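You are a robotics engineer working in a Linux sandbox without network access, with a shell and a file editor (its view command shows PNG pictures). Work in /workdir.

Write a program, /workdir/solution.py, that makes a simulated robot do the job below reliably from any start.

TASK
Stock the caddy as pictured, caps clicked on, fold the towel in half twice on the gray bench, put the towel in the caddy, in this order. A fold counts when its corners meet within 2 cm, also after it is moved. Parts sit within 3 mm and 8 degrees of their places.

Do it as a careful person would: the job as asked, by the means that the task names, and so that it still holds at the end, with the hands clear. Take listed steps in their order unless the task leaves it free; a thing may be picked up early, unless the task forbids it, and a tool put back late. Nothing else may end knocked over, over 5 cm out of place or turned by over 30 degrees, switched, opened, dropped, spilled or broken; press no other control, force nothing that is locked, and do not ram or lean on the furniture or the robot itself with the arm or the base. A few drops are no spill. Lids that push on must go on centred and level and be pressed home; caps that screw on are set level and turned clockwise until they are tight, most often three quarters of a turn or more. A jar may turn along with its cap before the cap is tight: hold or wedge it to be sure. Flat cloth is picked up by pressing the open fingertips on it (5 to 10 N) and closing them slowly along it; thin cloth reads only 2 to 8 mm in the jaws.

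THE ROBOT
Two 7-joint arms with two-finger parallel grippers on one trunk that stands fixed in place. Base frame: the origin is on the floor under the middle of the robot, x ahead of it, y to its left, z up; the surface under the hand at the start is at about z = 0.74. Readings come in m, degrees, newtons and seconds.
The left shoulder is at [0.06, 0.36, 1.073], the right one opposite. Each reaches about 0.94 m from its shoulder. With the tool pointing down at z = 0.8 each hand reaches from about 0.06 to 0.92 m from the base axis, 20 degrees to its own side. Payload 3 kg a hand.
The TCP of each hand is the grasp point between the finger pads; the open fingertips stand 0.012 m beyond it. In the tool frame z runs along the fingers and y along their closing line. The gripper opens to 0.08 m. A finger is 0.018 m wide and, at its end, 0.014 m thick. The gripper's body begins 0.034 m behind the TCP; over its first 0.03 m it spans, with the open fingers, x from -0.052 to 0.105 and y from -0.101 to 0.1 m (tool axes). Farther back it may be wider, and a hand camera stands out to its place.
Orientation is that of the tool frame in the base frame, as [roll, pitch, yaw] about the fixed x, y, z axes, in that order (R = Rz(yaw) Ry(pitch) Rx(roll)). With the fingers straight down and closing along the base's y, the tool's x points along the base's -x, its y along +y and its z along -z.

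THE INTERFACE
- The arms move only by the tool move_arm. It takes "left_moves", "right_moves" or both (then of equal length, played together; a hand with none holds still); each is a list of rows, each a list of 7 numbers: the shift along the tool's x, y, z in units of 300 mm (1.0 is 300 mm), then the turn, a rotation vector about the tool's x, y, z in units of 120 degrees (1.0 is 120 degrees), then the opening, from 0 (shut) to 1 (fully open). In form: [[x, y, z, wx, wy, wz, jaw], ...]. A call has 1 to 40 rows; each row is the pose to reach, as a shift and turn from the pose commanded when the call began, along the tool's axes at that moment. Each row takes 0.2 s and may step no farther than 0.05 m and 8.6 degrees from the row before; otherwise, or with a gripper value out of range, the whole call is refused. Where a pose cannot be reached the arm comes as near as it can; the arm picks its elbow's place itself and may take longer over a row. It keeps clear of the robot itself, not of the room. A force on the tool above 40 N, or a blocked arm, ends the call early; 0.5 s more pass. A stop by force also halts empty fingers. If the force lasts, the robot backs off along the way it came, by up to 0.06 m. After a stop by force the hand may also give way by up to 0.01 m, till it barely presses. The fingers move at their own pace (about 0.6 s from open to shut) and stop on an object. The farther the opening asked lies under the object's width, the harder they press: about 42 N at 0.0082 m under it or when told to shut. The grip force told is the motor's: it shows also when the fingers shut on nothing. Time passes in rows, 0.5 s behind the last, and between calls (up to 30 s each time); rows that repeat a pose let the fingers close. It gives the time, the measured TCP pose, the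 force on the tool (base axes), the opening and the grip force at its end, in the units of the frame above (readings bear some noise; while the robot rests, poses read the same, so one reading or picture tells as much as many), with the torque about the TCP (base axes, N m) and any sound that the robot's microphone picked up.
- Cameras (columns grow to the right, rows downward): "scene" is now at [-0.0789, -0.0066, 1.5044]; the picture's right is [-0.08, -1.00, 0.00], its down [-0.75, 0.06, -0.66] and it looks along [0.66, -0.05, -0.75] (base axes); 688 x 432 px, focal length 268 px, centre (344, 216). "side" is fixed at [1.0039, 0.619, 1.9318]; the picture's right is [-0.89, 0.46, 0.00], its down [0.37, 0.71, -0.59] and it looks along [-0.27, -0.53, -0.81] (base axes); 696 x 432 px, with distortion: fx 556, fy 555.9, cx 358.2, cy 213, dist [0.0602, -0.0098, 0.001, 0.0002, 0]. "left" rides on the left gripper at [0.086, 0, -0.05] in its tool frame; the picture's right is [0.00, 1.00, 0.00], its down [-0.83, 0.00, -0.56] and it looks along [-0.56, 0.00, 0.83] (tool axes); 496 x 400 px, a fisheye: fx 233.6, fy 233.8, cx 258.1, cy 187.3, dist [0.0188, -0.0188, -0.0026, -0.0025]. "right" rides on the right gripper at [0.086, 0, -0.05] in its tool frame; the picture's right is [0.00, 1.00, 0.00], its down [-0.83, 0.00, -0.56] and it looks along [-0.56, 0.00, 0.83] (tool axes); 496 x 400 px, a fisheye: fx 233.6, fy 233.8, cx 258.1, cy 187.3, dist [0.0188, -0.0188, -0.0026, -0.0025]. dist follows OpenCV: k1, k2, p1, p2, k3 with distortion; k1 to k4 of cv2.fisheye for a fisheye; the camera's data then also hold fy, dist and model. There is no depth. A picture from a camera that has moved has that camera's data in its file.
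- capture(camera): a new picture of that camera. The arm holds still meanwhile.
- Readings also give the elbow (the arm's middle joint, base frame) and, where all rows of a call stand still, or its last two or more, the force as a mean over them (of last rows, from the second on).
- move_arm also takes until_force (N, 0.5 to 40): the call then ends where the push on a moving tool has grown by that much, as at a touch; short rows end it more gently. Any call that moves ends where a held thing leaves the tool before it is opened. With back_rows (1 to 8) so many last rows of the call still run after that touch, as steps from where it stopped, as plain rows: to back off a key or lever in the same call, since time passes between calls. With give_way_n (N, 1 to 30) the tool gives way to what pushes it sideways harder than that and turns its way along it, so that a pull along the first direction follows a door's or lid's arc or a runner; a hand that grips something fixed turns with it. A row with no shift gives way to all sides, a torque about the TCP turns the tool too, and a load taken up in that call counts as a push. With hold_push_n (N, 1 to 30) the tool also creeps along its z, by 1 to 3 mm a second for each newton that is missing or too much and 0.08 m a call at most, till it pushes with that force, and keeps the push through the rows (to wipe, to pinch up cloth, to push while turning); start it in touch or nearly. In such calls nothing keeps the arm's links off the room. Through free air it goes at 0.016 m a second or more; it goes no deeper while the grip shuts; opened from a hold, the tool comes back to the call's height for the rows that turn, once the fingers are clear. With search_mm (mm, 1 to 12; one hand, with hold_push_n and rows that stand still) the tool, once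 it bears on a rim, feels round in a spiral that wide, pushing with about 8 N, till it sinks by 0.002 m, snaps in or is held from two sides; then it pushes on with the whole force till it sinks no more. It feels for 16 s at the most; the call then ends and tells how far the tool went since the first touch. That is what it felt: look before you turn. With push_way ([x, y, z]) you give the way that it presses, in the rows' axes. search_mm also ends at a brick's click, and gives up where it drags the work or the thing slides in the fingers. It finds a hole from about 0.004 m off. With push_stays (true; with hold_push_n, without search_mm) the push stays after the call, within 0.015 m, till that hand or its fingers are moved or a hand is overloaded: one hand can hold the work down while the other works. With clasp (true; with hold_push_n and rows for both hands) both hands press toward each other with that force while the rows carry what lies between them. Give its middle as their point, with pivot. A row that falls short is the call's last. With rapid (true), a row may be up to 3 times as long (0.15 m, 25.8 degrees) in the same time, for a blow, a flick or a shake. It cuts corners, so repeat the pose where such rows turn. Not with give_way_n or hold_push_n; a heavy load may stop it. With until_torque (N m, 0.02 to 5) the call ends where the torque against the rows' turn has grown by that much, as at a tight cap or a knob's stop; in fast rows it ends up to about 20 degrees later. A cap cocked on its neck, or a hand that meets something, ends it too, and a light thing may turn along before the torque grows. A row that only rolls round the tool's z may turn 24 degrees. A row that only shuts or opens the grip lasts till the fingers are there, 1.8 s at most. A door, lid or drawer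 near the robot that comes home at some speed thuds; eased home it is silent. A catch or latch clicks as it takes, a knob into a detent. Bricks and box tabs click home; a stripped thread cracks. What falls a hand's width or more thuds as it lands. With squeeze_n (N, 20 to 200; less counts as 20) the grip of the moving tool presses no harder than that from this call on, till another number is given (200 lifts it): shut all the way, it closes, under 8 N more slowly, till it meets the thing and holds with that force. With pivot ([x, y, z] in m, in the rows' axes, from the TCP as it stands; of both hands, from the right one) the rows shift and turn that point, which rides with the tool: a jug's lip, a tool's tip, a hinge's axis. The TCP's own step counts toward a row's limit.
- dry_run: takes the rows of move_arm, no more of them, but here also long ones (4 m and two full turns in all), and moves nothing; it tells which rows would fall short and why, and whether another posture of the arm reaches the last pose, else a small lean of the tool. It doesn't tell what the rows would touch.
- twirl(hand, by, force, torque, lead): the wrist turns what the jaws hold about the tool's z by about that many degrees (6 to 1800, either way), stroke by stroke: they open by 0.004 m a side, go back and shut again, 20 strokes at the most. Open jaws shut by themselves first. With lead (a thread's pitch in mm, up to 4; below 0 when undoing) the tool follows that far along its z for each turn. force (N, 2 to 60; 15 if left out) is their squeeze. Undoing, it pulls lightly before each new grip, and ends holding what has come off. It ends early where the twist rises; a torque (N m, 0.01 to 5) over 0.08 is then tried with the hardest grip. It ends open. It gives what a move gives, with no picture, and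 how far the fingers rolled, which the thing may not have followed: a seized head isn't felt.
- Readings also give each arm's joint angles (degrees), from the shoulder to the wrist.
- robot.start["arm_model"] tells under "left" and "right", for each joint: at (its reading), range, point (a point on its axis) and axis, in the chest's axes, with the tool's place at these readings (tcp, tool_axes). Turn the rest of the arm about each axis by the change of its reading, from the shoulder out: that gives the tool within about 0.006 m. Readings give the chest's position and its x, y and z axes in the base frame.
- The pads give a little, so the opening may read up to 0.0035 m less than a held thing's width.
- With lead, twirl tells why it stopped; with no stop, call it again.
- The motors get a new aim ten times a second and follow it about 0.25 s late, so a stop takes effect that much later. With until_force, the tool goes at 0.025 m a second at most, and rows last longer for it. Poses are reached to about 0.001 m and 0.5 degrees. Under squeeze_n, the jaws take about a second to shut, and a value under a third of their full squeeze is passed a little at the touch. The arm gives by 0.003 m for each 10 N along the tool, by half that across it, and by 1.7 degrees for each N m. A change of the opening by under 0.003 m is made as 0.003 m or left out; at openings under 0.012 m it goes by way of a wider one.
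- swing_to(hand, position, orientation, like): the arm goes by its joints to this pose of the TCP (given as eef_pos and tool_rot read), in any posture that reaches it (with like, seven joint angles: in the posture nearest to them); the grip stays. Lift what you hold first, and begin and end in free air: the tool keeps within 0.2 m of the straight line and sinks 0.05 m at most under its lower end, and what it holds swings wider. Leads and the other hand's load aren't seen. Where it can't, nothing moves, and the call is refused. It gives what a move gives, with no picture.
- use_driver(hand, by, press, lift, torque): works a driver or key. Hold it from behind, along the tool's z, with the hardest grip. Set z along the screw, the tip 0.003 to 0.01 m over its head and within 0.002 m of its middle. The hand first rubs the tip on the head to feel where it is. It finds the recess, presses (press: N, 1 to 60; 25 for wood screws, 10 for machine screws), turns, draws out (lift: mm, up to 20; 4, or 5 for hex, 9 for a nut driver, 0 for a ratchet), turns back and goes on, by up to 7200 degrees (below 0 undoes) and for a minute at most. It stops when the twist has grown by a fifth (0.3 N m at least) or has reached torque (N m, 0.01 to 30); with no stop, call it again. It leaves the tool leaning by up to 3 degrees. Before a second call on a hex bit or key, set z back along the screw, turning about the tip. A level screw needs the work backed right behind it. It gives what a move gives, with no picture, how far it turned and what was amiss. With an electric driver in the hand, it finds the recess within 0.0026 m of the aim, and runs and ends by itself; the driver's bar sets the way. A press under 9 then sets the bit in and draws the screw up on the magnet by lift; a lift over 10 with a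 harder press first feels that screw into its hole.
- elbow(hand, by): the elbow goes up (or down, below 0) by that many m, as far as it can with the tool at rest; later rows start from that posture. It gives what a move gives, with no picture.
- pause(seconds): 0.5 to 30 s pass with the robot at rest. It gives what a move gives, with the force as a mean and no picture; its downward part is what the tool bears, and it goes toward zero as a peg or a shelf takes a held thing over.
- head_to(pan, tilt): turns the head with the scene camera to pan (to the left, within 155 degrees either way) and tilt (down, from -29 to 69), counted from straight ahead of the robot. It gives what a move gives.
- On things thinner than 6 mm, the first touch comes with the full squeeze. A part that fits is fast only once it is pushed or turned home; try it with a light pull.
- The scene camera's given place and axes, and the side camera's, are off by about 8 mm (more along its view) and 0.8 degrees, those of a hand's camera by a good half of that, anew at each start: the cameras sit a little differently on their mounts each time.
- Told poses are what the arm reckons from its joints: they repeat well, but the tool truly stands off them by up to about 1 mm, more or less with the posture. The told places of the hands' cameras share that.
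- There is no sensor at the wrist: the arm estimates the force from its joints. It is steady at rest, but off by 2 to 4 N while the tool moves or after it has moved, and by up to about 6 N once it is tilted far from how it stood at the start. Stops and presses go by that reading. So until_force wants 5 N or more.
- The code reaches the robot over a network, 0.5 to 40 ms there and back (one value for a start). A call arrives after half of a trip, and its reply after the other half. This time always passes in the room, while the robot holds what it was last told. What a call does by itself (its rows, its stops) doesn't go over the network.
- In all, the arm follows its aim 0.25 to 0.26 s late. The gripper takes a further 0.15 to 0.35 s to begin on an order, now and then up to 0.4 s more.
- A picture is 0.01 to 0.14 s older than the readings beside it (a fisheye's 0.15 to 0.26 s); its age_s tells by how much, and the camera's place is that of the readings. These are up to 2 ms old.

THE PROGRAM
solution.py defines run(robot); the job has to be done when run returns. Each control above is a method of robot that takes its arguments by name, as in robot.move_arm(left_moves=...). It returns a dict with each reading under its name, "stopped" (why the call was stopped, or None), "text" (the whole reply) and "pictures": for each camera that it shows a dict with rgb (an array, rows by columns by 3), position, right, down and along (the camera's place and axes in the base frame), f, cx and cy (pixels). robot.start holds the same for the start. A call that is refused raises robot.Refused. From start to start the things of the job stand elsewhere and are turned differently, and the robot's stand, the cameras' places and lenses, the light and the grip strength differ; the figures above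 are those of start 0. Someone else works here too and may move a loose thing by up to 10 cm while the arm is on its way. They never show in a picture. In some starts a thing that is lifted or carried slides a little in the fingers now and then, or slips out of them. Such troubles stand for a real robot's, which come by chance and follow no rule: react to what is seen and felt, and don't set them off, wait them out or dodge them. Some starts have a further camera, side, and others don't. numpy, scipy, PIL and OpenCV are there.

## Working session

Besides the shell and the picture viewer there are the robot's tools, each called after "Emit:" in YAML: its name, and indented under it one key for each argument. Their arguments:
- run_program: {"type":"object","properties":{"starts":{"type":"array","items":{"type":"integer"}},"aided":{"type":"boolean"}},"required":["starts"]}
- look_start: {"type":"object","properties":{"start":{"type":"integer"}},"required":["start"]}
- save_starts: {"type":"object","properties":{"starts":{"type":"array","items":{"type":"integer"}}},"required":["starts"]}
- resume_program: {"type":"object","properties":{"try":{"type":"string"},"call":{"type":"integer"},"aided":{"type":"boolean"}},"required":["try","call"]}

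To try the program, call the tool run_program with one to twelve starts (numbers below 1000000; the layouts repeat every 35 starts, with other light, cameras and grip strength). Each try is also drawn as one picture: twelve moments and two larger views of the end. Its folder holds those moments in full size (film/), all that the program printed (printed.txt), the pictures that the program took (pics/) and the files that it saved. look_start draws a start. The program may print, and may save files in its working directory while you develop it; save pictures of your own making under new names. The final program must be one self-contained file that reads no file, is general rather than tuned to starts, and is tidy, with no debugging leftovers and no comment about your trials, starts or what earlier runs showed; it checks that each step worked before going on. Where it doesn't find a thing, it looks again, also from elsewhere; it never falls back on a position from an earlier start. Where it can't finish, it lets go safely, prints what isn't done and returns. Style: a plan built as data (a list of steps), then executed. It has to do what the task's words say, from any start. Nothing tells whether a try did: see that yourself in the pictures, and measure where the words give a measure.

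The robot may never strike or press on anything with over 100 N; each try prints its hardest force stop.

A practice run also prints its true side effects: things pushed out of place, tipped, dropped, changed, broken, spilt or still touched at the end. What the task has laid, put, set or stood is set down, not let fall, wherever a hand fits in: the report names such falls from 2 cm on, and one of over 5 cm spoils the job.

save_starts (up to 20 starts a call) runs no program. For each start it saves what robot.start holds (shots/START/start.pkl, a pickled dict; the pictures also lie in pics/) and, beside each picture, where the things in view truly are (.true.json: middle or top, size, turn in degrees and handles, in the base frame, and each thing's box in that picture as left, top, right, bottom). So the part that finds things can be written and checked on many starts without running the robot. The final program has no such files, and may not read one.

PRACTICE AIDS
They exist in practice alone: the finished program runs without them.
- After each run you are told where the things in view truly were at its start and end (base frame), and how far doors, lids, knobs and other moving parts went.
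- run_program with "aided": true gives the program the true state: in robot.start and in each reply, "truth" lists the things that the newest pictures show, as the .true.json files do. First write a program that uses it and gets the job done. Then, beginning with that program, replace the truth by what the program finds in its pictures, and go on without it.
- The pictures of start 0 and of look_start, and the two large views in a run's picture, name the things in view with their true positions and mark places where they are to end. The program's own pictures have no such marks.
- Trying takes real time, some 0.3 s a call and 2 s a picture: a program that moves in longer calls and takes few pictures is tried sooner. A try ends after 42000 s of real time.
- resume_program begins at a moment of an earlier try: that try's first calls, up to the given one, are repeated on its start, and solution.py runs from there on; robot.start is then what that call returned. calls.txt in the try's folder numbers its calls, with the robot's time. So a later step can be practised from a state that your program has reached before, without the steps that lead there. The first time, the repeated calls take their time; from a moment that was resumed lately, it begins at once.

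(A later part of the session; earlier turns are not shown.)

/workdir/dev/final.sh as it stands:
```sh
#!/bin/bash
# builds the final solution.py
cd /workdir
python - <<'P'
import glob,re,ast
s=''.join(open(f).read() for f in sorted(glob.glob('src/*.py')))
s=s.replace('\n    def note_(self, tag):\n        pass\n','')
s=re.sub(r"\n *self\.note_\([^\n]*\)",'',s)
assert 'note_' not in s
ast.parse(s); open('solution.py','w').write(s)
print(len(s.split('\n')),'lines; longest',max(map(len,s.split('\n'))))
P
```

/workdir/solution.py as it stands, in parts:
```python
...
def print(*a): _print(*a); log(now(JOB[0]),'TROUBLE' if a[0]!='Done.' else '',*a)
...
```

```bash
cd /workdir; for d in runs/106*; do echo $d; grep "DROP\|TROUBLE\|Error\|Done\|ATSEAT" $d/log.txt | cut -c1-150; done
```

```text
runs/106_start1234
#70 t119 DROP polish bottle [0.0, 0.0, 6.4] 0.0169 polish bottle e[-0.1,-0.4,0.3] t0/0 y-1
#70 t119 TROUBLE stock the polish bottle: the polish bottle is not in the grip
#138 t233 TROUBLE stock the polish bottle: the polish bottle is not in the grip
#282 t487 DROP cleaner bottle [0.0, 0.0, 4.1] 0.0 cleaner bottle e[-227.2,81.2,25.9] t0/90 y-65
#293 t506 TROUBLE stock the cleaner bottle: the cleaner bottle is not in sight
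#413 t704 DROP first cap [0.0, 0.0, 3.5] 0.0 first cap e[-0.9,-0.5,-0.4] t0/0
#424 t722 ATSEAT first cap e[-0.9,-0.5,-0.4] t0/0 True
#486 t835 DROP second cap [0.0, 0.0, 11.6] 0.0 second cap e[-0.6,-57.7,0.7] t0/0
#497 t853 TROUBLE cap the cleaner bottle: the second cap is not in sight
#553 t952 TROUBLE cap the cleaner bottle: the second cap is not where it was
#607 t1050 TROUBLE cap the cleaner bottle: the second cap is not where it was
#650 t1119 TROUBLE cap the cleaner bottle: no grip is free on the second cap
#694 t1206 TROUBLE cap the cleaner bottle: no grip is free on the second cap
#735 t1281 TROUBLE cap the cleaner bottle: the second cap is not where it was
#736 t1284 TROUBLE Not done: cap the cleaner bottle, stock the red block, stock the blue block
runs/106_start1236
#70 t113 DROP polish bottle [0.0, 0.0, 3.5] 0.017 polish bottle e[-0.5,0.6,-0.1] t0/0 y-1
#70 t113 TROUBLE stock the polish bottle: the polish bottle is not in the grip
#178 t304 DROP cleaner bottle [0.0, 0.0, 11.6] 0.0 cleaner bottle e[0.6,0.4,-0.6] t0/0 y0
#189 t322 ATSEAT cleaner bottle e[0.6,0.4,-0.6] t0/0 y0 True
#218 t369 DROP first cap [0.0, 0.0, 10.3] 0.0 first cap e[-0.4,0.5,-0.9] t0/0
#229 t388 ATSEAT first cap e[-0.4,0.5,-0.9] t0/0 True
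#255 t431 DROP second cap [0.0, 0.0, 8.5] 0.0 second cap e[-0.1,0.4,-0.9] t0/0
#266 t450 ATSEAT second cap e[-0.1,0.4,-0.9] t0/0 True
#286 t486 DROP red block [-1.3, 1.2, 0.5] 0.0 red block e[1.9,5.6,-9.6] t0/15
#297 t505 ATSEAT red block e[0.1,0.9,-0.8] t16/15 False
#335 t571 DROP blue block [0.7, -0.7, 1.6] 0.0232 blue block e[-0.2,-6.8,-9.1] t0/19
#342 t578 TROUBLE stock the blue block: the blue block does not go in
#404 t674  Done.
runs/106_start1238
#59 t100 DROP polish bottle [0.0, 0.0, 10.3] 0.0 polish bottle e[0.4,-1.2,0.2] t0/0 y-0
#70 t117 ATSEAT polish bottle e[0.4,-1.2,0.2] t0/0 y-0 True
#98 t172 DROP cleaner bottle [0.0, 0.0, 8.5] 0.0 cleaner bottle e[32.0,1.7,8.3] t0/90 y-3
#109 t188 TROUBLE stock the cleaner bottle: the cleaner bottle is not in sight
#257 t452 DROP first cap [0.0, 0.0, 0.5] 0.0 first cap e[0.1,-0.8,-0.5] t0/0
#268 t468 ATSEAT first cap e[0.1,-0.8,-0.5] t0/0 True
#300 t523 DROP second cap [0.0, 0.0, 1.6] 0.0 second cap e[-0.0,0.7,-1.2] t0/0
#311 t542 ATSEAT second cap e[-0.0,0.7,-1.2] t0/0 True
#354 t625 DROP red block [0.2, 0.6, 2.1] 0.0 red block e[-0.5,0.4,0.0] t0/180
#368 t652 ATSEAT red block e[-0.5,0.4,0.0] t0/180 True
#387 t682 DROP blue block [0.6, -1.2, 13.7] 0.0 blue block e[-1.2,-7.8,-8.5] t0/26
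#398 t701 ATSEAT blue block e[0.2,0.4,-0.3] t25/26 False
#431 t743  Done.
runs/106_start1244
#56 t97 DROP polish bottle [0.0, 0.0, 11.0] 0.0 polish bottle e[0.2,30.0,7.5] t0/90 y-89
#67 t112 TROUBLE stock the polish bottle: the polish bottle is not in sight
#169 t289 DROP cleaner bottle [0.0, 0.0, 11.2] 0.0 cleaner bottle e[-0.2,0.4,-0.3] t0/0 y-10
#180 t307 ATSEAT cleaner bottle e[-0.7,0.3,-1.6] t1/0 y3 False
#225 t372 DROP first cap [0.0, 0.0, 9.5] 0.0 first cap e[0.5,0.0,-0.7] t0/0
#236 t390 ATSEAT first cap e[0.5,0.0,-0.7] t0/0 True
#262 t432 DROP second cap [0.0, 0.0, 13.5] 0.0 second cap e[-0.3,0.8,-0.7] t0/0
#273 t450 ATSEAT second cap e[-0.3,0.8,-0.7] t0/0 True
#337 t560 DROP red block [-0.0, -0.3, 8.3] 0.0 red block e[-0.3,0.7,0.3] t0/180
#348 t579 ATSEAT red block e[-0.3,0.7,0.3] t0/180 True
#367 t608 DROP blue block [-0.2, 1.1, 0.4] 0.0005 blue block e[1.1,-0.2,0.5] t0/0
#378 t628 ATSEAT blue block e[1.1,-0.2,0.5] t0/0 True
#382 t631  Done.
runs/106_start1245
#62 t106 DROP polish bottle [0.0, 0.0, 11.2] 0.0 polish bottle e[-0.5,-0.1,0.2] t0/0 y-0
#76 t134 ATSEAT polish bottle e[-0.5,-0.1,0.2] t0/0 y-0 True
#105 t188 DROP cleaner bottle [0.0, 0.0, 9.5] 0.0 cleaner bottle e[0.3,0.1,1.3] t0/0 y-1
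#116 t207 ATSEAT cleaner bottle e[1.3,0.1,0.3] t0/0 y1 True
#141 t243 DROP first cap [0.0, 0.0, 13.5] 0.0 first cap e[0.2,-0.3,-0.1] t0/0
#152 t261 ATSEAT first cap e[0.2,-0.3,-0.1] t0/0 True
#184 t318 DROP second cap [0.0, 0.0, 8.3] 0.0 second cap e[0.5,-0.1,0.0] t0/0
#195 t336 ATSEAT second cap e[0.5,-0.1,0.0] t0/0 True
#237 t410 DROP red block [-0.2, 1.1, 0.4] 0.0 red block e[-0.2,-2.2,0.8] t0/0
#251 t438 ATSEAT red block e[-0.2,-2.2,0.8] t0/0 True
#270 t468 DROP blue block [0.3, -0.6, 7.5] 0.0227 blue block e[1.9,-7.1,-8.4] t0/19
#277 t475 TROUBLE stock the blue block: the blue block does not go in
#339 t570  Done.
```

```bash
cd /workdir && bash dev/final.sh && cp solution.py dev/final_107.py && rm -rf dev/src_107 && cp -r src dev/src_107 && python -m pyflakes solution.py 2>&1 | head; python -c "
import importlib.util as u
s=u.spec_from_file_location('s','solution.py'); m=u.module_from_spec(s); s.loader.exec_module(m); print('ok')"
```

```text
ok
Traceback (most recent call last):
  File "<stdin>", line 5, in <module>
AssertionError
```

Emit:
run_program:
  starts: [1254,1255,1256,1257,1258,1259,1260,1261,1262,1263,1264,1265]

```text
start 1254: the program ran to its end; ended at 660 s after 412 calls; force stops 0; side effects: ck cleaner on the floor; picture: runs/107_start1254/film.png
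truly, at the start (base frame, m): polish bottle middle [0.689, 0.29, 0.795], turned -119.0 degrees; cleaner bottle middle [0.53, 0.093, 0.759], turned 3.0 degrees; red buffing block middle [0.797, 0.329, 0.76], turned -94.0 degrees; blue buffing block middle [0.531, 0.269, 0.782], turned -130.0 degrees; black bottle cap middle [0.529, 0.323, 0.76], turned -172.0 degrees; black bottle cap middle [0.68, 0.19, 0.76], turned -102.0 degrees; towel middle [0.667, -0.07, 0.741], its own corners [[0.493, 0.109, 0.741], [0.492, -0.233, 0.741], [0.833, -0.243, 0.741], [0.834, 0.101, 0.741]], 100% lying open; gray bench top [0.847, -0.07, 0.74], turned 90.0 degrees; caddy top [0.681, -0.4, 0.746], turned -90.0 degrees; care goods board middle [0.63, 0.262, 0.746], turned -86.0 degrees; caddy middle [0.652, -0.4, 0.752], turned -90.0 degrees
truly, at the end (base frame, m): polish bottle middle [0.529, -0.313, 0.79], turned -88.0 degrees; cleaner bottle middle [0.348, -0.405, 0.018], turned -106.0 degrees; red buffing block middle [0.797, 0.329, 0.76], turned -94.0 degrees; blue buffing block middle [0.531, 0.269, 0.782], turned -130.0 degrees; black bottle cap middle [0.529, 0.323, 0.76], turned -172.0 degrees; black bottle cap middle [0.68, 0.19, 0.76], turned -102.0 degrees; towel middle [0.667, -0.07, 0.741], its own corners [[0.493, 0.107, 0.741], [0.492, -0.233, 0.741], [0.833, -0.243, 0.741], [0.834, 0.101, 0.741]], 100% lying open; gray bench top [0.847, -0.07, 0.74], turned 90.0 degrees; caddy top [0.681, -0.4, 0.746], turned -90.0 degrees; caddy middle [0.652, -0.4, 0.752], turned -90.0 degrees
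stock the polish bottle: the polish bottle is not in the grip
stock the cleaner bottle: the cleaner bottle is not in the grip
stock the cleaner bottle: the cleaner bottle is not in sight
stock the cleaner bottle: the cleaner bottle is not in sight
stock the cleaner bottle: the cleaner bottle is not in sight
stock the cleaner bottle: the cleaner bottle is not in sight
stock the cleaner bottle: the cleaner bottle is not in sight
Not done: stock the cleaner bottle, cap the polish bottle, cap the cleaner bottle, stock the red block, stock the blue block

start 1255: the program ran to its end; ended at 800 s after 457 calls; force stops 1, the hardest at 40 N; side effects: none; picture: runs/107_start1255/film.png
truly, at the start (base frame, m): polish bottle middle [0.417, 0.252, 0.795], turned 153.0 degrees; cleaner bottle middle [0.603, 0.097, 0.759], turned 4.0 degrees; red buffing block middle [0.533, 0.208, 0.782], turned 168.0 degrees; blue buffing block middle [0.55, 0.32, 0.782], turned -158.0 degrees; black bottle cap middle [0.411, 0.142, 0.748], turned 169.0 degrees; black bottle cap middle [0.399, 0.345, 0.748], turned -92.0 degrees; towel middle [0.517, -0.07, 0.741], its own corners [[0.343, 0.109, 0.741], [0.341, -0.235, 0.741], [0.683, -0.243, 0.741], [0.683, 0.1, 0.741]], 100% lying open; gray bench top [0.697, -0.07, 0.74], turned 90.0 degrees; caddy top [0.531, -0.4, 0.746], turned -90.0 degrees; caddy middle [0.502, -0.4, 0.752], turned -90.0 degrees; care goods board middle [0.485, 0.253, 0.746], turned -89.0 degrees; care kit leaflet middle [0.846, -0.158, 0.873], turned -71.0 degrees
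truly, at the end (base frame, m): polish bottle middle [0.38, -0.313, 0.789], turned -89.0 degrees; cleaner bottle middle [0.38, -0.37, 0.789], turned -90.0 degrees; red buffing block middle [0.38, -0.43, 0.776], turned 91.0 degrees; blue buffing block middle [0.38, -0.488, 0.776], turned -89.0 degrees; black bottle cap middle [0.38, -0.313, 0.83], turned 31.0 degrees; black bottle cap middle [0.38, -0.37, 0.83], turned 165.0 degrees; towel middle [0.517, -0.07, 0.741], its own corners [[0.343, 0.109, 0.741], [0.341, -0.235, 0.741], [0.683, -0.243, 0.741], [0.684, 0.1, 0.741]], 100% lying open; gray bench top [0.697, -0.07, 0.74], turned 90.0 degrees; caddy top [0.532, -0.4, 0.746], turned -90.0 degrees; caddy middle [0.503, -0.4, 0.752], turned -90.0 degrees; care goods board middle [0.485, 0.253, 0.746], turned -89.0 degrees; folded crew t-shirt middle [0.531, -0.857, 0.769], turned -89.0 degrees; folded crew t-shirt middle [0.538, -0.854, 0.749], turned -91.0 degrees; towel tub middle [0.684, 0.446, 0.77], turned -100.0 degrees
stock the polish bottle: the polish bottle is not in the grip
stock the cleaner bottle: the cleaner bottle is not in the grip
Done.

start 1256: the program ran to its end; ended at 687 s after 389 calls; force stops 0; side effects: none; picture: runs/107_start1256/film.png
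truly, at the start (base frame, m): polish bottle middle [0.561, 0.162, 0.795], turned 77.0 degrees; cleaner bottle middle [0.659, 0.056, 0.758], turned 90.0 degrees; red buffing block middle [0.367, 0.042, 0.782], turned -5.0 degrees; blue buffing block middle [0.481, 0.033, 0.782], turned 56.0 degrees; black bottle cap middle [0.429, 0.106, 0.76], turned 62.0 degrees; black bottle cap middle [0.611, 0.13, 0.748], turned 163.0 degrees; towel middle [0.517, -0.22, 0.741], its own corners [[0.343, -0.041, 0.741], [0.342, -0.383, 0.741], [0.683, -0.393, 0.741], [0.684, -0.049, 0.741]], 100% lying open; gray bench top [0.697, -0.22, 0.74], turned 90.0 degrees; caddy top [0.531, -0.55, 0.746], turned -90.0 degrees; caddy middle [0.502, -0.55, 0.752], turned -90.0 degrees; care goods board middle [0.477, 0.1, 0.746], turned -90.0 degrees; towel tub middle [0.553, 0.277, 0.77], turned -88.0 degrees
truly, at the end (base frame, m): polish bottle middle [0.38, -0.461, 0.789], turned -89.0 degrees; cleaner bottle middle [0.38, -0.519, 0.789], turned -92.0 degrees; red buffing block middle [0.379, -0.58, 0.776], turned -90.0 degrees; blue buffing block middle [0.379, -0.638, 0.776], turned 90.0 degrees; black bottle cap middle [0.38, -0.461, 0.83], turned 30.0 degrees; black bottle cap middle [0.38, -0.519, 0.83], turned 141.0 degrees; towel middle [0.517, -0.22, 0.741], its own corners [[0.343, -0.041, 0.741], [0.342, -0.383, 0.741], [0.683, -0.393, 0.741], [0.684, -0.049, 0.741]], 100% lying open; gray bench top [0.697, -0.22, 0.74], turned 90.0 degrees; caddy top [0.531, -0.55, 0.746], turned -90.0 degrees; caddy middle [0.502, -0.55, 0.752], turned -90.0 degrees; towel tub middle [0.553, 0.277, 0.77], turned -88.0 degrees; folded crew t-shirt middle [0.531, -1.007, 0.769],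 turned -89.0 degrees; folded crew t-shirt middle [0.538, -1.004, 0.749], turned -91.0 degrees
stock the polish bottle: the polish bottle is not in the grip
stock the cleaner bottle: the cleaner bottle is not in the grip
Done.

start 1257: the program ran to its end; ended at 676 s after 385 calls; force stops 0; side effects: none; picture: runs/107_start1257/film.png
truly, at the start (base frame, m): polish bottle middle [0.428, 0.132, 0.795], turned 167.0 degrees; cleaner bottle middle [0.586, 0.048, 0.758], turned -104.0 degrees; red buffing block middle [0.44, 0.239, 0.76], turned -104.0 degrees; blue buffing block middle [0.359, 0.14, 0.782], turned -153.0 degrees; black bottle cap middle [0.301, 0.176, 0.754], turned -78.0 degrees; black bottle cap middle [0.459, 0.005, 0.754], turned 8.0 degrees; towel middle [0.467, -0.22, 0.741], its own corners [[0.293, -0.041, 0.741], [0.292, -0.383, 0.741], [0.633, -0.393, 0.741], [0.634, -0.049, 0.741]], 100% lying open; gray bench top [0.647, -0.22, 0.74], turned 90.0 degrees; caddy top [0.481, -0.55, 0.746], turned -90.0 degrees; caddy middle [0.452, -0.55, 0.752], turned -90.0 degrees; towel tub middle [0.71, 0.244, 0.77], turned -114.0 degrees; care goods board middle [0.419, 0.109, 0.746], turned -104.0 degrees; care kit leaflet middle [0.826, -0.329, 0.873], turned -104.0 degrees
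truly, at the end (base frame, m): polish bottle middle [0.33, -0.462, 0.789], turned -87.0 degrees; cleaner bottle middle [0.33, -0.52, 0.789], turned -90.0 degrees; red buffing block middle [0.33, -0.581, 0.776], turned -90.0 degrees; blue buffing block middle [0.33, -0.638, 0.776], turned -89.0 degrees; black bottle cap middle [0.33, -0.52, 0.83], turned 80.0 degrees; black bottle cap middle [0.33, -0.462, 0.83], turned -61.0 degrees; towel middle [0.467, -0.22, 0.741], its own corners [[0.293, -0.041, 0.741], [0.292, -0.383, 0.741], [0.633, -0.393, 0.741], [0.634, -0.049, 0.741]], 100% lying open; gray bench top [0.647, -0.22, 0.74], turned 90.0 degrees; caddy top [0.481, -0.55, 0.746], turned -90.0 degrees; caddy middle [0.452, -0.55, 0.752], turned -90.0 degrees; folded crew t-shirt middle [0.481, -1.007, 0.769], turned -89.0 degrees; folded crew t-shirt middle [0.488, -1.004, 0.749], turned -91.0 degrees
stock the cleaner bottle: the cleaner bottle is not in the grip
Done.

start 1258: the program ran to its end; ended at 647 s after 361 calls; force stops 1, the hardest at 47 N; side effects: none; picture: runs/107_start1258/film.png
truly, at the start (base frame, m): polish bottle middle [0.624, 0.256, 0.758], turned -86.0 degrees; cleaner bottle middle [0.551, 0.19, 0.795], turned -6.0 degrees; red buffing block middle [0.392, 0.281, 0.782], turned 66.0 degrees; blue buffing block middle [0.459, 0.187, 0.782], turned 35.0 degrees; black bottle cap middle [0.323, 0.325, 0.76], turned -134.0 degrees; black bottle cap middle [0.503, 0.253, 0.76], turned 178.0 degrees; towel middle [0.467, -0.07, 0.741], its own corners [[0.293, 0.109, 0.741], [0.292, -0.233, 0.741], [0.633, -0.243, 0.741], [0.634, 0.101, 0.741]], 100% lying open; gray bench top [0.647, -0.07, 0.74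], turned 90.0 degrees; caddy top [0.481, -0.4, 0.746], turned -90.0 degrees; caddy middle [0.452, -0.4, 0.752], turned -90.0 degrees; care goods board middle [0.429, 0.254, 0.746], turned -87.0 degrees; care kit leaflet middle [0.79, -0.052, 0.873], turned -79.0 degrees; towel tub middle [0.56, 0.431, 0.77], turned -92.0 degrees
truly, at the end (base frame, m): polish bottle middle [0.33, -0.312, 0.789], turned -88.0 degrees; cleaner bottle middle [0.33, -0.37, 0.789], turned -88.0 degrees; red buffing block middle [0.33, -0.431, 0.776], turned -90.0 degrees; blue buffing block middle [0.33, -0.488, 0.776], turned -90.0 degrees; black bottle cap middle [0.33, -0.37, 0.83], turned 126.0 degrees; black bottle cap middle [0.33, -0.312, 0.83], turned -167.0 degrees; towel middle [0.467, -0.07, 0.741], its own corners [[0.293, 0.109, 0.741], [0.292, -0.233, 0.741], [0.633, -0.243, 0.741], [0.634, 0.101, 0.741]], 100% lying open; gray bench top [0.647, -0.07, 0.74], turned 90.0 degrees; caddy top [0.482, -0.4, 0.746], turned -90.0 degrees; caddy middle [0.453, -0.4, 0.752], turned -90.0 degrees; towel tub middle [0.56, 0.431, 0.77], turned -92.0 degrees; care goods board middle [0.429, 0.254, 0.746], turned -87.0 degrees; folded crew t-shirt middle [0.481, -0.857, 0.769], turned -89.0 degrees; folded crew t-shirt middle [0.488, -0.854, 0.749], turned -91.0 degrees
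Done.

start 1259: the program ran to its end; ended at 975 s after 577 calls; force stops 0; side effects: none; picture: runs/107_start1259/film.png
truly, at the start (base frame, m): polish bottle middle [0.711, 0.197, 0.795], turned 30.0 degrees; cleaner bottle middle [0.682, 0.001, 0.759], turned -9.0 degrees; red buffing block middle [0.618, 0.129, 0.782], turned 85.0 degrees; blue buffing block middle [0.612, 0.011, 0.754], turned -177.0 degrees; black bottle cap middle [0.693, 0.133, 0.76], turned 55.0 degrees; black bottle cap middle [0.521, 0.273, 0.748], turned -79.0 degrees; towel middle [0.667, -0.17, 0.741], its own corners [[0.494, 0.01, 0.741], [0.492, -0.333, 0.741], [0.833, -0.343, 0.741], [0.834, 0.001, 0.741]], 100% lying open; gray bench top [0.847, -0.17, 0.74], turned 90.0 degrees; caddy top [0.681, -0.5, 0.746], turned -90.0 degrees; care goods board middle [0.613, 0.151, 0.746], turned -88.0 degrees; caddy middle [0.652, -0.5, 0.752], turned -90.0 degrees; towel tub middle [0.858, 0.345, 0.77], turned -82.0 degrees
truly, at the end (base frame, m): polish bottle middle [0.53, -0.412, 0.789], turned -90.0 degrees; cleaner bottle middle [0.53, -0.47, 0.789], turned -90.0 degrees; red buffing block middle [0.529, -0.53, 0.776], turned 90.0 degrees; blue buffing block middle [0.529, -0.588, 0.776], turned -90.0 degrees; black bottle cap middle [0.53, -0.412, 0.83], turned -90.0 degrees; black bottle cap middle [0.53, -0.47, 0.83], turned -97.0 degrees; towel middle [0.665, -0.165, 0.741], its own corners [[0.496, 0.014, 0.741], [0.491, -0.328, 0.741], [0.832, -0.336, 0.741], [0.825, 0.008, 0.741]], 100% lying open; gray bench top [0.847, -0.17, 0.74], turned 90.0 degrees; caddy top [0.681, -0.5, 0.746], turned -90.0 degrees; caddy middle [0.652, -0.5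, 0.752], turned -90.0 degrees; folded crew t-shirt middle [0.681, -0.957, 0.769], turned -89.0 degrees; folded crew t-shirt middle [0.688, -0.954, 0.749], turned -91.0 degrees
stock the polish bottle: the polish bottle is not in the grip
stock the polish bottle: the polish bottle is not in the grip
stock the polish bottle: the polish bottle is not in the grip
cap the cleaner bottle: the second cap is not in the grip
cap the cleaner bottle: the left hand cannot get there: it found no way there; nothing moved
Done.

start 1260: the program ran to its end; ended at 665 s after 390 calls; force stops 0; side effects: none; picture: runs/107_start1260/film.png
truly, at the start (base frame, m): polish bottle middle [0.801, 0.242, 0.758], turned -72.0 degrees; cleaner bottle middle [0.61, 0.131, 0.795], turned 74.0 degrees; red buffing block middle [0.546, 0.137, 0.782], turned -149.0 degrees; blue buffing block middle [0.618, 0.181, 0.782], turned 1.0 degrees; black bottle cap middle [0.671, 0.319, 0.748], turned -152.0 degrees; black bottle cap middle [0.509, 0.285, 0.76], turned 79.0 degrees; towel middle [0.667, -0.121, 0.741], its own corners [[0.493, 0.059, 0.741], [0.492, -0.283, 0.741], [0.833, -0.293, 0.741], [0.834, 0.05, 0.741]], 100% lying open; gray bench top [0.847, -0.12, 0.74], turned 90.0 degrees; caddy top [0.681, -0.45, 0.746], turned -90.0 degrees; care goods board middle [0.602, 0.206, 0.746], turned -98.0 degrees; caddy middle [0.652, -0.45, 0.752], turned -90.0 degrees; towel tub middle [0.761, 0.4, 0.77], turned -94.0 degrees
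truly, at the end (base frame, m): polish bottle middle [0.529, -0.361, 0.789], turned -89.0 degrees; cleaner bottle middle [0.53, -0.42, 0.789], turned -91.0 degrees; red buffing block middle [0.529, -0.48, 0.776], turned -90.0 degrees; blue buffing block middle [0.529, -0.538, 0.776], turned 89.0 degrees; black bottle cap middle [0.53, -0.42, 0.83], turned 2.0 degrees; black bottle cap middle [0.529, -0.361, 0.83], turned 43.0 degrees; towel middle [0.626, -0.104, 0.741], its own corners [[0.426, 0.045, 0.735], [0.481, -0.293, 0.741], [0.817, -0.248, 0.741], [0.763, 0.092, 0.741]], 100% lying open; gray bench top [0.847, -0.12, 0.74], turned 90.0 degrees; caddy top [0.681, -0.45, 0.746], turned -90.0 degrees; caddy middle [0.652, -0.45, 0.752], turned -90.0 degrees; folded crew t-shirt middle [0.681, -0.907, 0.769], turned -89.0 degrees; folded crew t-shirt middle [0.688, -0.904, 0.749], turned -91.0 degrees
stock the cleaner bottle: the cleaner bottle is not in the grip
Done.

start 1261: the program ran to its end; ended at 861 s after 511 calls; force stops 0; side effects: ck cap on the floor; picture: runs/107_start1261/film.png
truly, at the start (base frame, m): polish bottle middle [0.592, 0.138, 0.795], turned 46.0 degrees; cleaner bottle middle [0.669, 0.043, 0.758], turned 89.0 degrees; red buffing block middle [0.495, -0.033, 0.753], turned -175.0 degrees; blue buffing block middle [0.418, -0.041, 0.754], turned -171.0 degrees; black bottle cap middle [0.343, 0.1, 0.748], turned 22.0 degrees; black bottle cap middle [0.503, 0.06, 0.76], turned 71.0 degrees; towel middle [0.517, -0.221, 0.741], its own corners [[0.344, -0.043, 0.741], [0.342, -0.383, 0.741], [0.683, -0.393, 0.741], [0.684, -0.049, 0.741]], 100% lying open; gray bench top [0.697, -0.22, 0.74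], turned 90.0 degrees; caddy top [0.531, -0.55, 0.746], turned -90.0 degrees; caddy middle [0.502, -0.55, 0.752], turned -90.0 degrees; care goods board middle [0.477, 0.1, 0.746], turned -90.0 degrees; towel tub middle [0.65, 0.283, 0.77], turned -81.0 degrees
truly, at the end (base frame, m): polish bottle middle [0.38, -0.461, 0.789], turned -90.0 degrees; cleaner bottle middle [0.379, -0.52, 0.789], turned -89.0 degrees; red buffing block middle [0.495, -0.033, 0.753], turned -175.0 degrees; blue buffing block middle [0.418, -0.041, 0.754], turned -171.0 degrees; black bottle cap middle [-0.016, -0.957, 0.013], turned 85.0 degrees; black bottle cap middle [0.38, -0.461, 0.83], turned 80.0 degrees; towel middle [0.517, -0.221, 0.741], its own corners [[0.344, -0.043, 0.741], [0.342, -0.383, 0.741], [0.683, -0.393, 0.741], [0.684, -0.049, 0.741]], 100% lying open; gray bench top [0.697, -0.22, 0.74], turned 90.0 degrees; caddy top [0.531, -0.55, 0.746], turned -90.0 degrees; caddy middle [0.502, -0.55, 0.752], turned -90.0 degrees
stock the polish bottle: the polish bottle is not in the grip
cap the polish bottle: the first cap is not in the grip
cap the cleaner bottle: the second cap is not in sight
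cap the cleaner bottle: the second cap is not in sight
cap the cleaner bottle: the second cap is not in sight
cap the cleaner bottle: the second cap is not in sight
cap the cleaner bottle: the second cap is not in sight
cap the cleaner bottle: the second cap is not in sight
Not done: cap the cleaner bottle, stock the red block, stock the blue block

start 1262: the program ran to its end; ended at 502 s after 300 calls; force stops 0; side effects: none; picture: runs/107_start1262/film.png
truly, at the start (base frame, m): polish bottle middle [0.542, 0.203, 0.795], turned 128.0 degrees; cleaner bottle middle [0.465, 0.093, 0.795], turned -19.0 degrees; red buffing block middle [0.437, 0.203, 0.782], turned 6.0 degrees; blue buffing block middle [0.639, 0.206, 0.782], turned -40.0 degrees; black bottle cap middle [0.411, 0.057, 0.748], turned -31.0 degrees; black bottle cap middle [0.638, 0.056, 0.748], turned -152.0 degrees; towel middle [0.567, -0.17, 0.741], its own corners [[0.393, 0.009, 0.741], [0.392, -0.333, 0.741], [0.733, -0.343, 0.741], [0.734, 0.001, 0.741]], 100% lying open; gray bench top [0.747, -0.17, 0.74], turned 90.0 degrees; caddy top [0.581, -0.5, 0.746], turned -90.0 degrees; care goods board middle [0.527, 0.15, 0.746], turned -90.0 degrees; caddy middle [0.552, -0.5, 0.752], turned -90.0 degrees
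truly, at the end (base frame, m): polish bottle middle [0.43, -0.411, 0.789], turned -87.0 degrees; cleaner bottle middle [0.43, -0.469, 0.789], turned -95.0 degrees; red buffing block middle [0.429, -0.529, 0.776], turned 90.0 degrees; blue buffing block middle [0.429, -0.588, 0.776], turned -90.0 degrees; black bottle cap middle [0.43, -0.469, 0.83], turned -58.0 degrees; black bottle cap middle [0.43, -0.411, 0.83], turned 153.0 degrees; towel middle [0.567, -0.17, 0.741], its own corners [[0.393, 0.009, 0.741], [0.392, -0.333, 0.741], [0.733, -0.343, 0.741], [0.734, 0.001, 0.741]], 100% lying open; gray bench top [0.747, -0.17, 0.74], turned 90.0 degrees; caddy top [0.581, -0.5, 0.746], turned -90.0 degrees; caddy middle [0.552, -0.5, 0.752], turned -90.0 degrees; folded crew t-shirt middle [0.581, -0.957, 0.769], turned -89.0 degrees; folded crew t-shirt middle [0.588, -0.954, 0.749], turned -91.0 degrees
Done.

start 1263: the program ran to its end; ended at 1053 s after 630 calls; force stops 0; side effects: none; picture: runs/107_start1263/film.png
truly, at the start (base frame, m): polish bottle middle [0.682, 0.291, 0.758], turned -155.0 degrees; cleaner bottle middle [0.809, 0.161, 0.758], turned -90.0 degrees; red buffing block middle [0.664, 0.16, 0.782], turned -169.0 degrees; blue buffing block middle [0.645, 0.097, 0.782], turned 153.0 degrees; black bottle cap middle [0.7, 0.056, 0.748], turned -60.0 degrees; black bottle cap middle [0.568, 0.202, 0.76], turned 64.0 degrees; towel middle [0.667, -0.17, 0.741], its own corners [[0.493, 0.009, 0.741], [0.492, -0.333, 0.741], [0.833, -0.343, 0.741], [0.834, 0.001, 0.741]], 100% lying open; gray bench top [0.847, -0.17, 0.74], turned 90.0 degrees; caddy top [0.681, -0.5, 0.746], turned -90.0 degrees; caddy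 middle [0.652, -0.5, 0.752], turned -90.0 degrees; care goods board middle [0.627, 0.15, 0.746], turned -90.0 degrees; towel tub middle [0.82, 0.362, 0.77], turned -89.0 degrees
truly, at the end (base frame, m): polish bottle middle [0.53, -0.413, 0.789], turned -89.0 degrees; cleaner bottle middle [0.531, -0.471, 0.789], turned -89.0 degrees; red buffing block middle [0.531, -0.531, 0.776], turned 90.0 degrees; blue buffing block middle [0.531, -0.589, 0.776], turned 90.0 degrees; black bottle cap middle [0.531, -0.471, 0.83], turned -111.0 degrees; black bottle cap middle [0.53, -0.413, 0.83], turned -3.0 degrees; towel middle [0.667, -0.17, 0.741], its own corners [[0.493, 0.009, 0.741], [0.492, -0.333, 0.741], [0.833, -0.343, 0.741], [0.834, 0.001, 0.741]], 100% lying open; gray bench top [0.847, -0.17, 0.74], turned 90.0 degrees; caddy top [0.682, -0.5, 0.746], turned -90.0 degrees; caddy middle [0.653, -0.5, 0.752], turned -90.0 degrees; folded crew t-shirt middle [0.681, -0.957, 0.769], turned -89.0 degrees; folded crew t-shirt middle [0.688, -0.954, 0.749], turned -91.0 degrees
stock the polish bottle: the polish bottle is not in the grip
stock the cleaner bottle: something is in the way to the cleaner bottle
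stock the cleaner bottle: the cleaner bottle is not in the grip
stock the cleaner bottle: the left hand cannot get there: it found no way there; nothing moved
stock the red block: the red block is not in the grip
stock the blue block: the blue block does not go in
Done.

start 1264: the program ran to its end; ended at 547 s after 320 calls; force stops 0; side effects: none; picture: runs/107_start1264/film.png
truly, at the start (base frame, m): polish bottle middle [0.477, 0.108, 0.795], turned -7.0 degrees; cleaner bottle middle [0.641, 0.073, 0.795], turned -121.0 degrees; red buffing block middle [0.501, 0.03, 0.782], turned 31.0 degrees; blue buffing block middle [0.66, 0.195, 0.77], turned -91.0 degrees; black bottle cap middle [0.448, 0.194, 0.748], turned -67.0 degrees; black bottle cap middle [0.394, 0.192, 0.748], turned -125.0 degrees; towel middle [0.567, -0.22, 0.741], its own corners [[0.393, -0.041, 0.741], [0.392, -0.383, 0.741], [0.733, -0.393, 0.741], [0.734, -0.049, 0.741]], 100% lying open; gray bench top [0.747, -0.22, 0.74], turned 90.0 degrees; caddy top [0.581, -0.55, 0.746], turned -90.0 degrees; care goods board middle [0.527, 0.1, 0.746], turned -90.0 degrees; caddy middle [0.552, -0.55, 0.752], turned -90.0 degrees
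truly, at the end (base frame, m): polish bottle middle [0.43, -0.462, 0.789], turned -90.0 degrees; cleaner bottle middle [0.43, -0.52, 0.789], turned -90.0 degrees; red buffing block middle [0.429, -0.58, 0.776], turned 90.0 degrees; blue buffing block middle [0.43, -0.637, 0.776], turned -90.0 degrees; black bottle cap middle [0.43, -0.52, 0.83], turned -108.0 degrees; black bottle cap middle [0.43, -0.462, 0.83], turned 146.0 degrees; towel middle [0.567, -0.22, 0.741], its own corners [[0.393, -0.041, 0.741], [0.392, -0.383, 0.741], [0.733, -0.393, 0.741], [0.734, -0.049, 0.741]], 100% lying open; gray bench top [0.747, -0.22, 0.74], turned 90.0 degrees; caddy top [0.581, -0.55, 0.746], turned -90.0 degrees; caddy middle [0.552, -0.55, 0.752], turned -90.0 degrees; folded crew t-shirt middle [0.581, -1.007, 0.769], turned -89.0 degrees; folded crew t-shirt middle [0.588, -1.004, 0.749], turned -91.0 degrees
stock the polish bottle: the polish bottle is not in the grip
Done.

start 1265: the program ran to its end; ended at 808 s after 463 calls; force stops 0; side effects: none; picture: runs/107_start1265/film.png
truly, at the start (base frame, m): polish bottle middle [0.563, 0.303, 0.758], turned 2.0 degrees; cleaner bottle middle [0.701, 0.112, 0.758], turned -89.0 degrees; red buffing block middle [0.475, 0.017, 0.753], turned 2.0 degrees; blue buffing block middle [0.669, 0.219, 0.752], turned 91.0 degrees; black bottle cap middle [0.412, 0.158, 0.76], turned 133.0 degrees; black bottle cap middle [0.541, 0.105, 0.76], turned 161.0 degrees; towel middle [0.567, -0.171, 0.741], its own corners [[0.393, 0.009, 0.741], [0.392, -0.333, 0.741], [0.733, -0.343, 0.741], [0.734, 0.0, 0.741]], 100% lying open; gray bench top [0.747, -0.17, 0.74], turned 90.0 degrees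; caddy top [0.581, -0.5, 0.746], turned -90.0 degrees; caddy middle [0.552, -0.5, 0.752], turned -90.0 degrees; care goods board middle [0.515, 0.148, 0.746], turned -88.0 degrees
truly, at the end (base frame, m): polish bottle middle [0.429, -0.411, 0.789], turned -92.0 degrees; cleaner bottle middle [0.429, -0.47, 0.789], turned -89.0 degrees; red buffing block middle [0.429, -0.531, 0.776], turned -90.0 degrees; blue buffing block middle [0.43, -0.588, 0.776], turned 90.0 degrees; black bottle cap middle [0.429, -0.47, 0.83], turned -7.0 degrees; black bottle cap middle [0.429, -0.411, 0.83], turned 118.0 degrees; towel middle [0.567, -0.171, 0.741], its own corners [[0.393, 0.009, 0.741], [0.392, -0.333, 0.741], [0.733, -0.343, 0.741], [0.734, 0.0, 0.741]], 100% lying open; gray bench top [0.747, -0.17, 0.74], turned 90.0 degrees; caddy top [0.581, -0.5, 0.746], turned -90.0 degrees; caddy middle [0.552, -0.5, 0.752], turned -90.0 degrees; folded crew t-shirt middle [0.581, -0.957, 0.769], turned -89.0 degrees; folded crew t-shirt middle [0.588, -0.954, 0.749], turned -91.0 degrees
stock the cleaner bottle: the cleaner bottle is not in the grip
stock the red block: the red block is not in the grip
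Done.
```

```bash
cd /workdir && cat dev/final.sh && grep -n "note_" src/*.py | head -40 && wc -l src/*.py
```

```text
#!/bin/bash
# builds the final solution.py
cd /workdir
python - <<'P'
import glob,re,ast
s=''.join(open(f).read() for f in sorted(glob.glob('src/*.py')))
s=s.replace('\n    def note_(self, tag):\n        pass\n','')
s=re.sub(r"\n *self\.note_\([^\n]*\)",'',s)
assert 'note_' not in s
ast.parse(s); open('solution.py','w').write(s)
print(len(s.split('\n')),'lines; longest',max(map(len,s.split('\n'))))
P
src/e_scene.py:120:    def note_seat(self, thing, place):
src/f_stock.py:417:        self.scene.note_seat(thing, self.seat_of(thing, bottle))
src/f_stock.py:433:            self.scene.note_seat(thing, seat)
src/g_cloth.py:322:        self.note_('=before')
src/g_cloth.py:326:        self.note_('pinch')
src/g_cloth.py:330:        self.note_('mid')
src/g_cloth.py:335:        self.note_('held')
src/g_cloth.py:337:        self.note_('open')
src/g_cloth.py:340:        self.note_('swept')
src/g_cloth.py:357:            self.note_('iron')
src/g_cloth.py:379:            self.note_('slid')
src/g_cloth.py:399:        self.note_('grip')
src/g_cloth.py:406:        self.note_('in')
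src/g_cloth.py:411:        self.note_('rel')
src/g_cloth.py:420:        self.note_('END')
src/g_cloth.py:439:    def note_(self, tag):
   184 src/a_geom.py
   209 src/b_camera.py
   282 src/c_shapes.py
   138 src/d_motion.py
   328 src/e_scene.py
   534 src/f_stock.py
   440 src/g_cloth.py
    45 src/h_plan.py
  2160 total
```

```bash
cd /workdir && sed -i 's/note_seat/mark_seated/g' src/e_scene.py src/f_stock.py && rm -f dev/final_107.py && bash dev/final.sh; echo "exit $?"; grep -n "DROP\|Spy\|pickle\|log(\|note_\|truth\|open(" solution.py; cat src/h_plan.py
```

```text
2146 lines; longest 120
exit 0
358:    fingers.maps = {"pad": -np.log(fingers.rgb.mean(2) + 0.02)}
664:        paler = np.log(view.sample("pale", printed) + 1e-3).mean(0) - np.log(view.sample("pale", bare) + 1e-3).mean(0)


# ---------------------------------------------------------------- the job

PLAN = [
    ("find the work", Folder.find_towel),
    ("look the bench over", Folder.survey),
    ("stock the polish bottle", Folder.stock, "polish bottle"),
    ("stock the cleaner bottle", Folder.stock, "cleaner bottle"),
    ("cap the polish bottle", Folder.stock, "first cap", "polish bottle"),
    ("cap the cleaner bottle", Folder.stock, "second cap", "cleaner bottle"),
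    ("stock the red block", Folder.stock, "red block"),
    ("stock the blue block", Folder.stock, "blue block"),
    ("fold the towel in half", Folder.fold_once),
    ("fold it in half again", Folder.fold_again),
    ("find the caddy again", Folder.find_caddy),
    ("slide the towel next to the caddy", Folder.line_up),
    ("stroke it flat", Folder.smooth),
    ("line it up with the caddy", Folder.line_up),
    ("draw it into the caddy", Folder.draw_in),
    ("lay it square in the bay", Folder.square_up),
    ("stroke it flat again", Folder.smooth),
]
TRIES = 6


def carry_out(worker, what, step, *arguments):
    """Tries a step, each time after the first with free hands and a new look; tells whether it is done."""
    for attempt in range(TRIES):
        try:
            if attempt:
                worker.free_hands()
                worker.look_again()
            step(worker, *arguments)
            return True
        except (Trouble, worker.body.robot.Refused) as trouble:
            print(f"{what}: {trouble}")
    return False


def run(robot):
    worker = Folder(robot)
    undone = list(itertools.dropwhile(lambda step: carry_out(worker, *step), PLAN))
    worker.free_hands()
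    print("Not done: " + ", ".join(step[0] for step in undone) if undone else "Done.")
```

```bash
cd /workdir && cp solution.py dev/final_108.py && rm -rf dev/src_108 && cp -r src dev/src_108 && python -c "
import solution; print(len(solution.PLAN))" && cat dev/judge.py
```

```text
17
import numpy as np, itertools
def corners(name,C):
    C=np.array(C)*1000; n=np.linalg.norm
    P=list(itertools.combinations(range(4),2))
    print(name,'all pairs 3D %.1f'%max(n(C[i]-C[k]) for i,k in P),'| fold pairs 3D %.1f'%max(n(C[i]-C[k]) for i,k in((0,1),(1,2),(2,3),(3,0))),
      '| all pairs 2D %.1f'%max(n((C[i]-C[k])[:2]) for i,k in P),'| along,out,z rel c1:',*['(%.0f,%.0f,%.0f)'%(-(C[i]-C[1])[1],-(C[i]-C[1])[0],(C[i]-C[1])[2]) for i in(0,3,2)])
```

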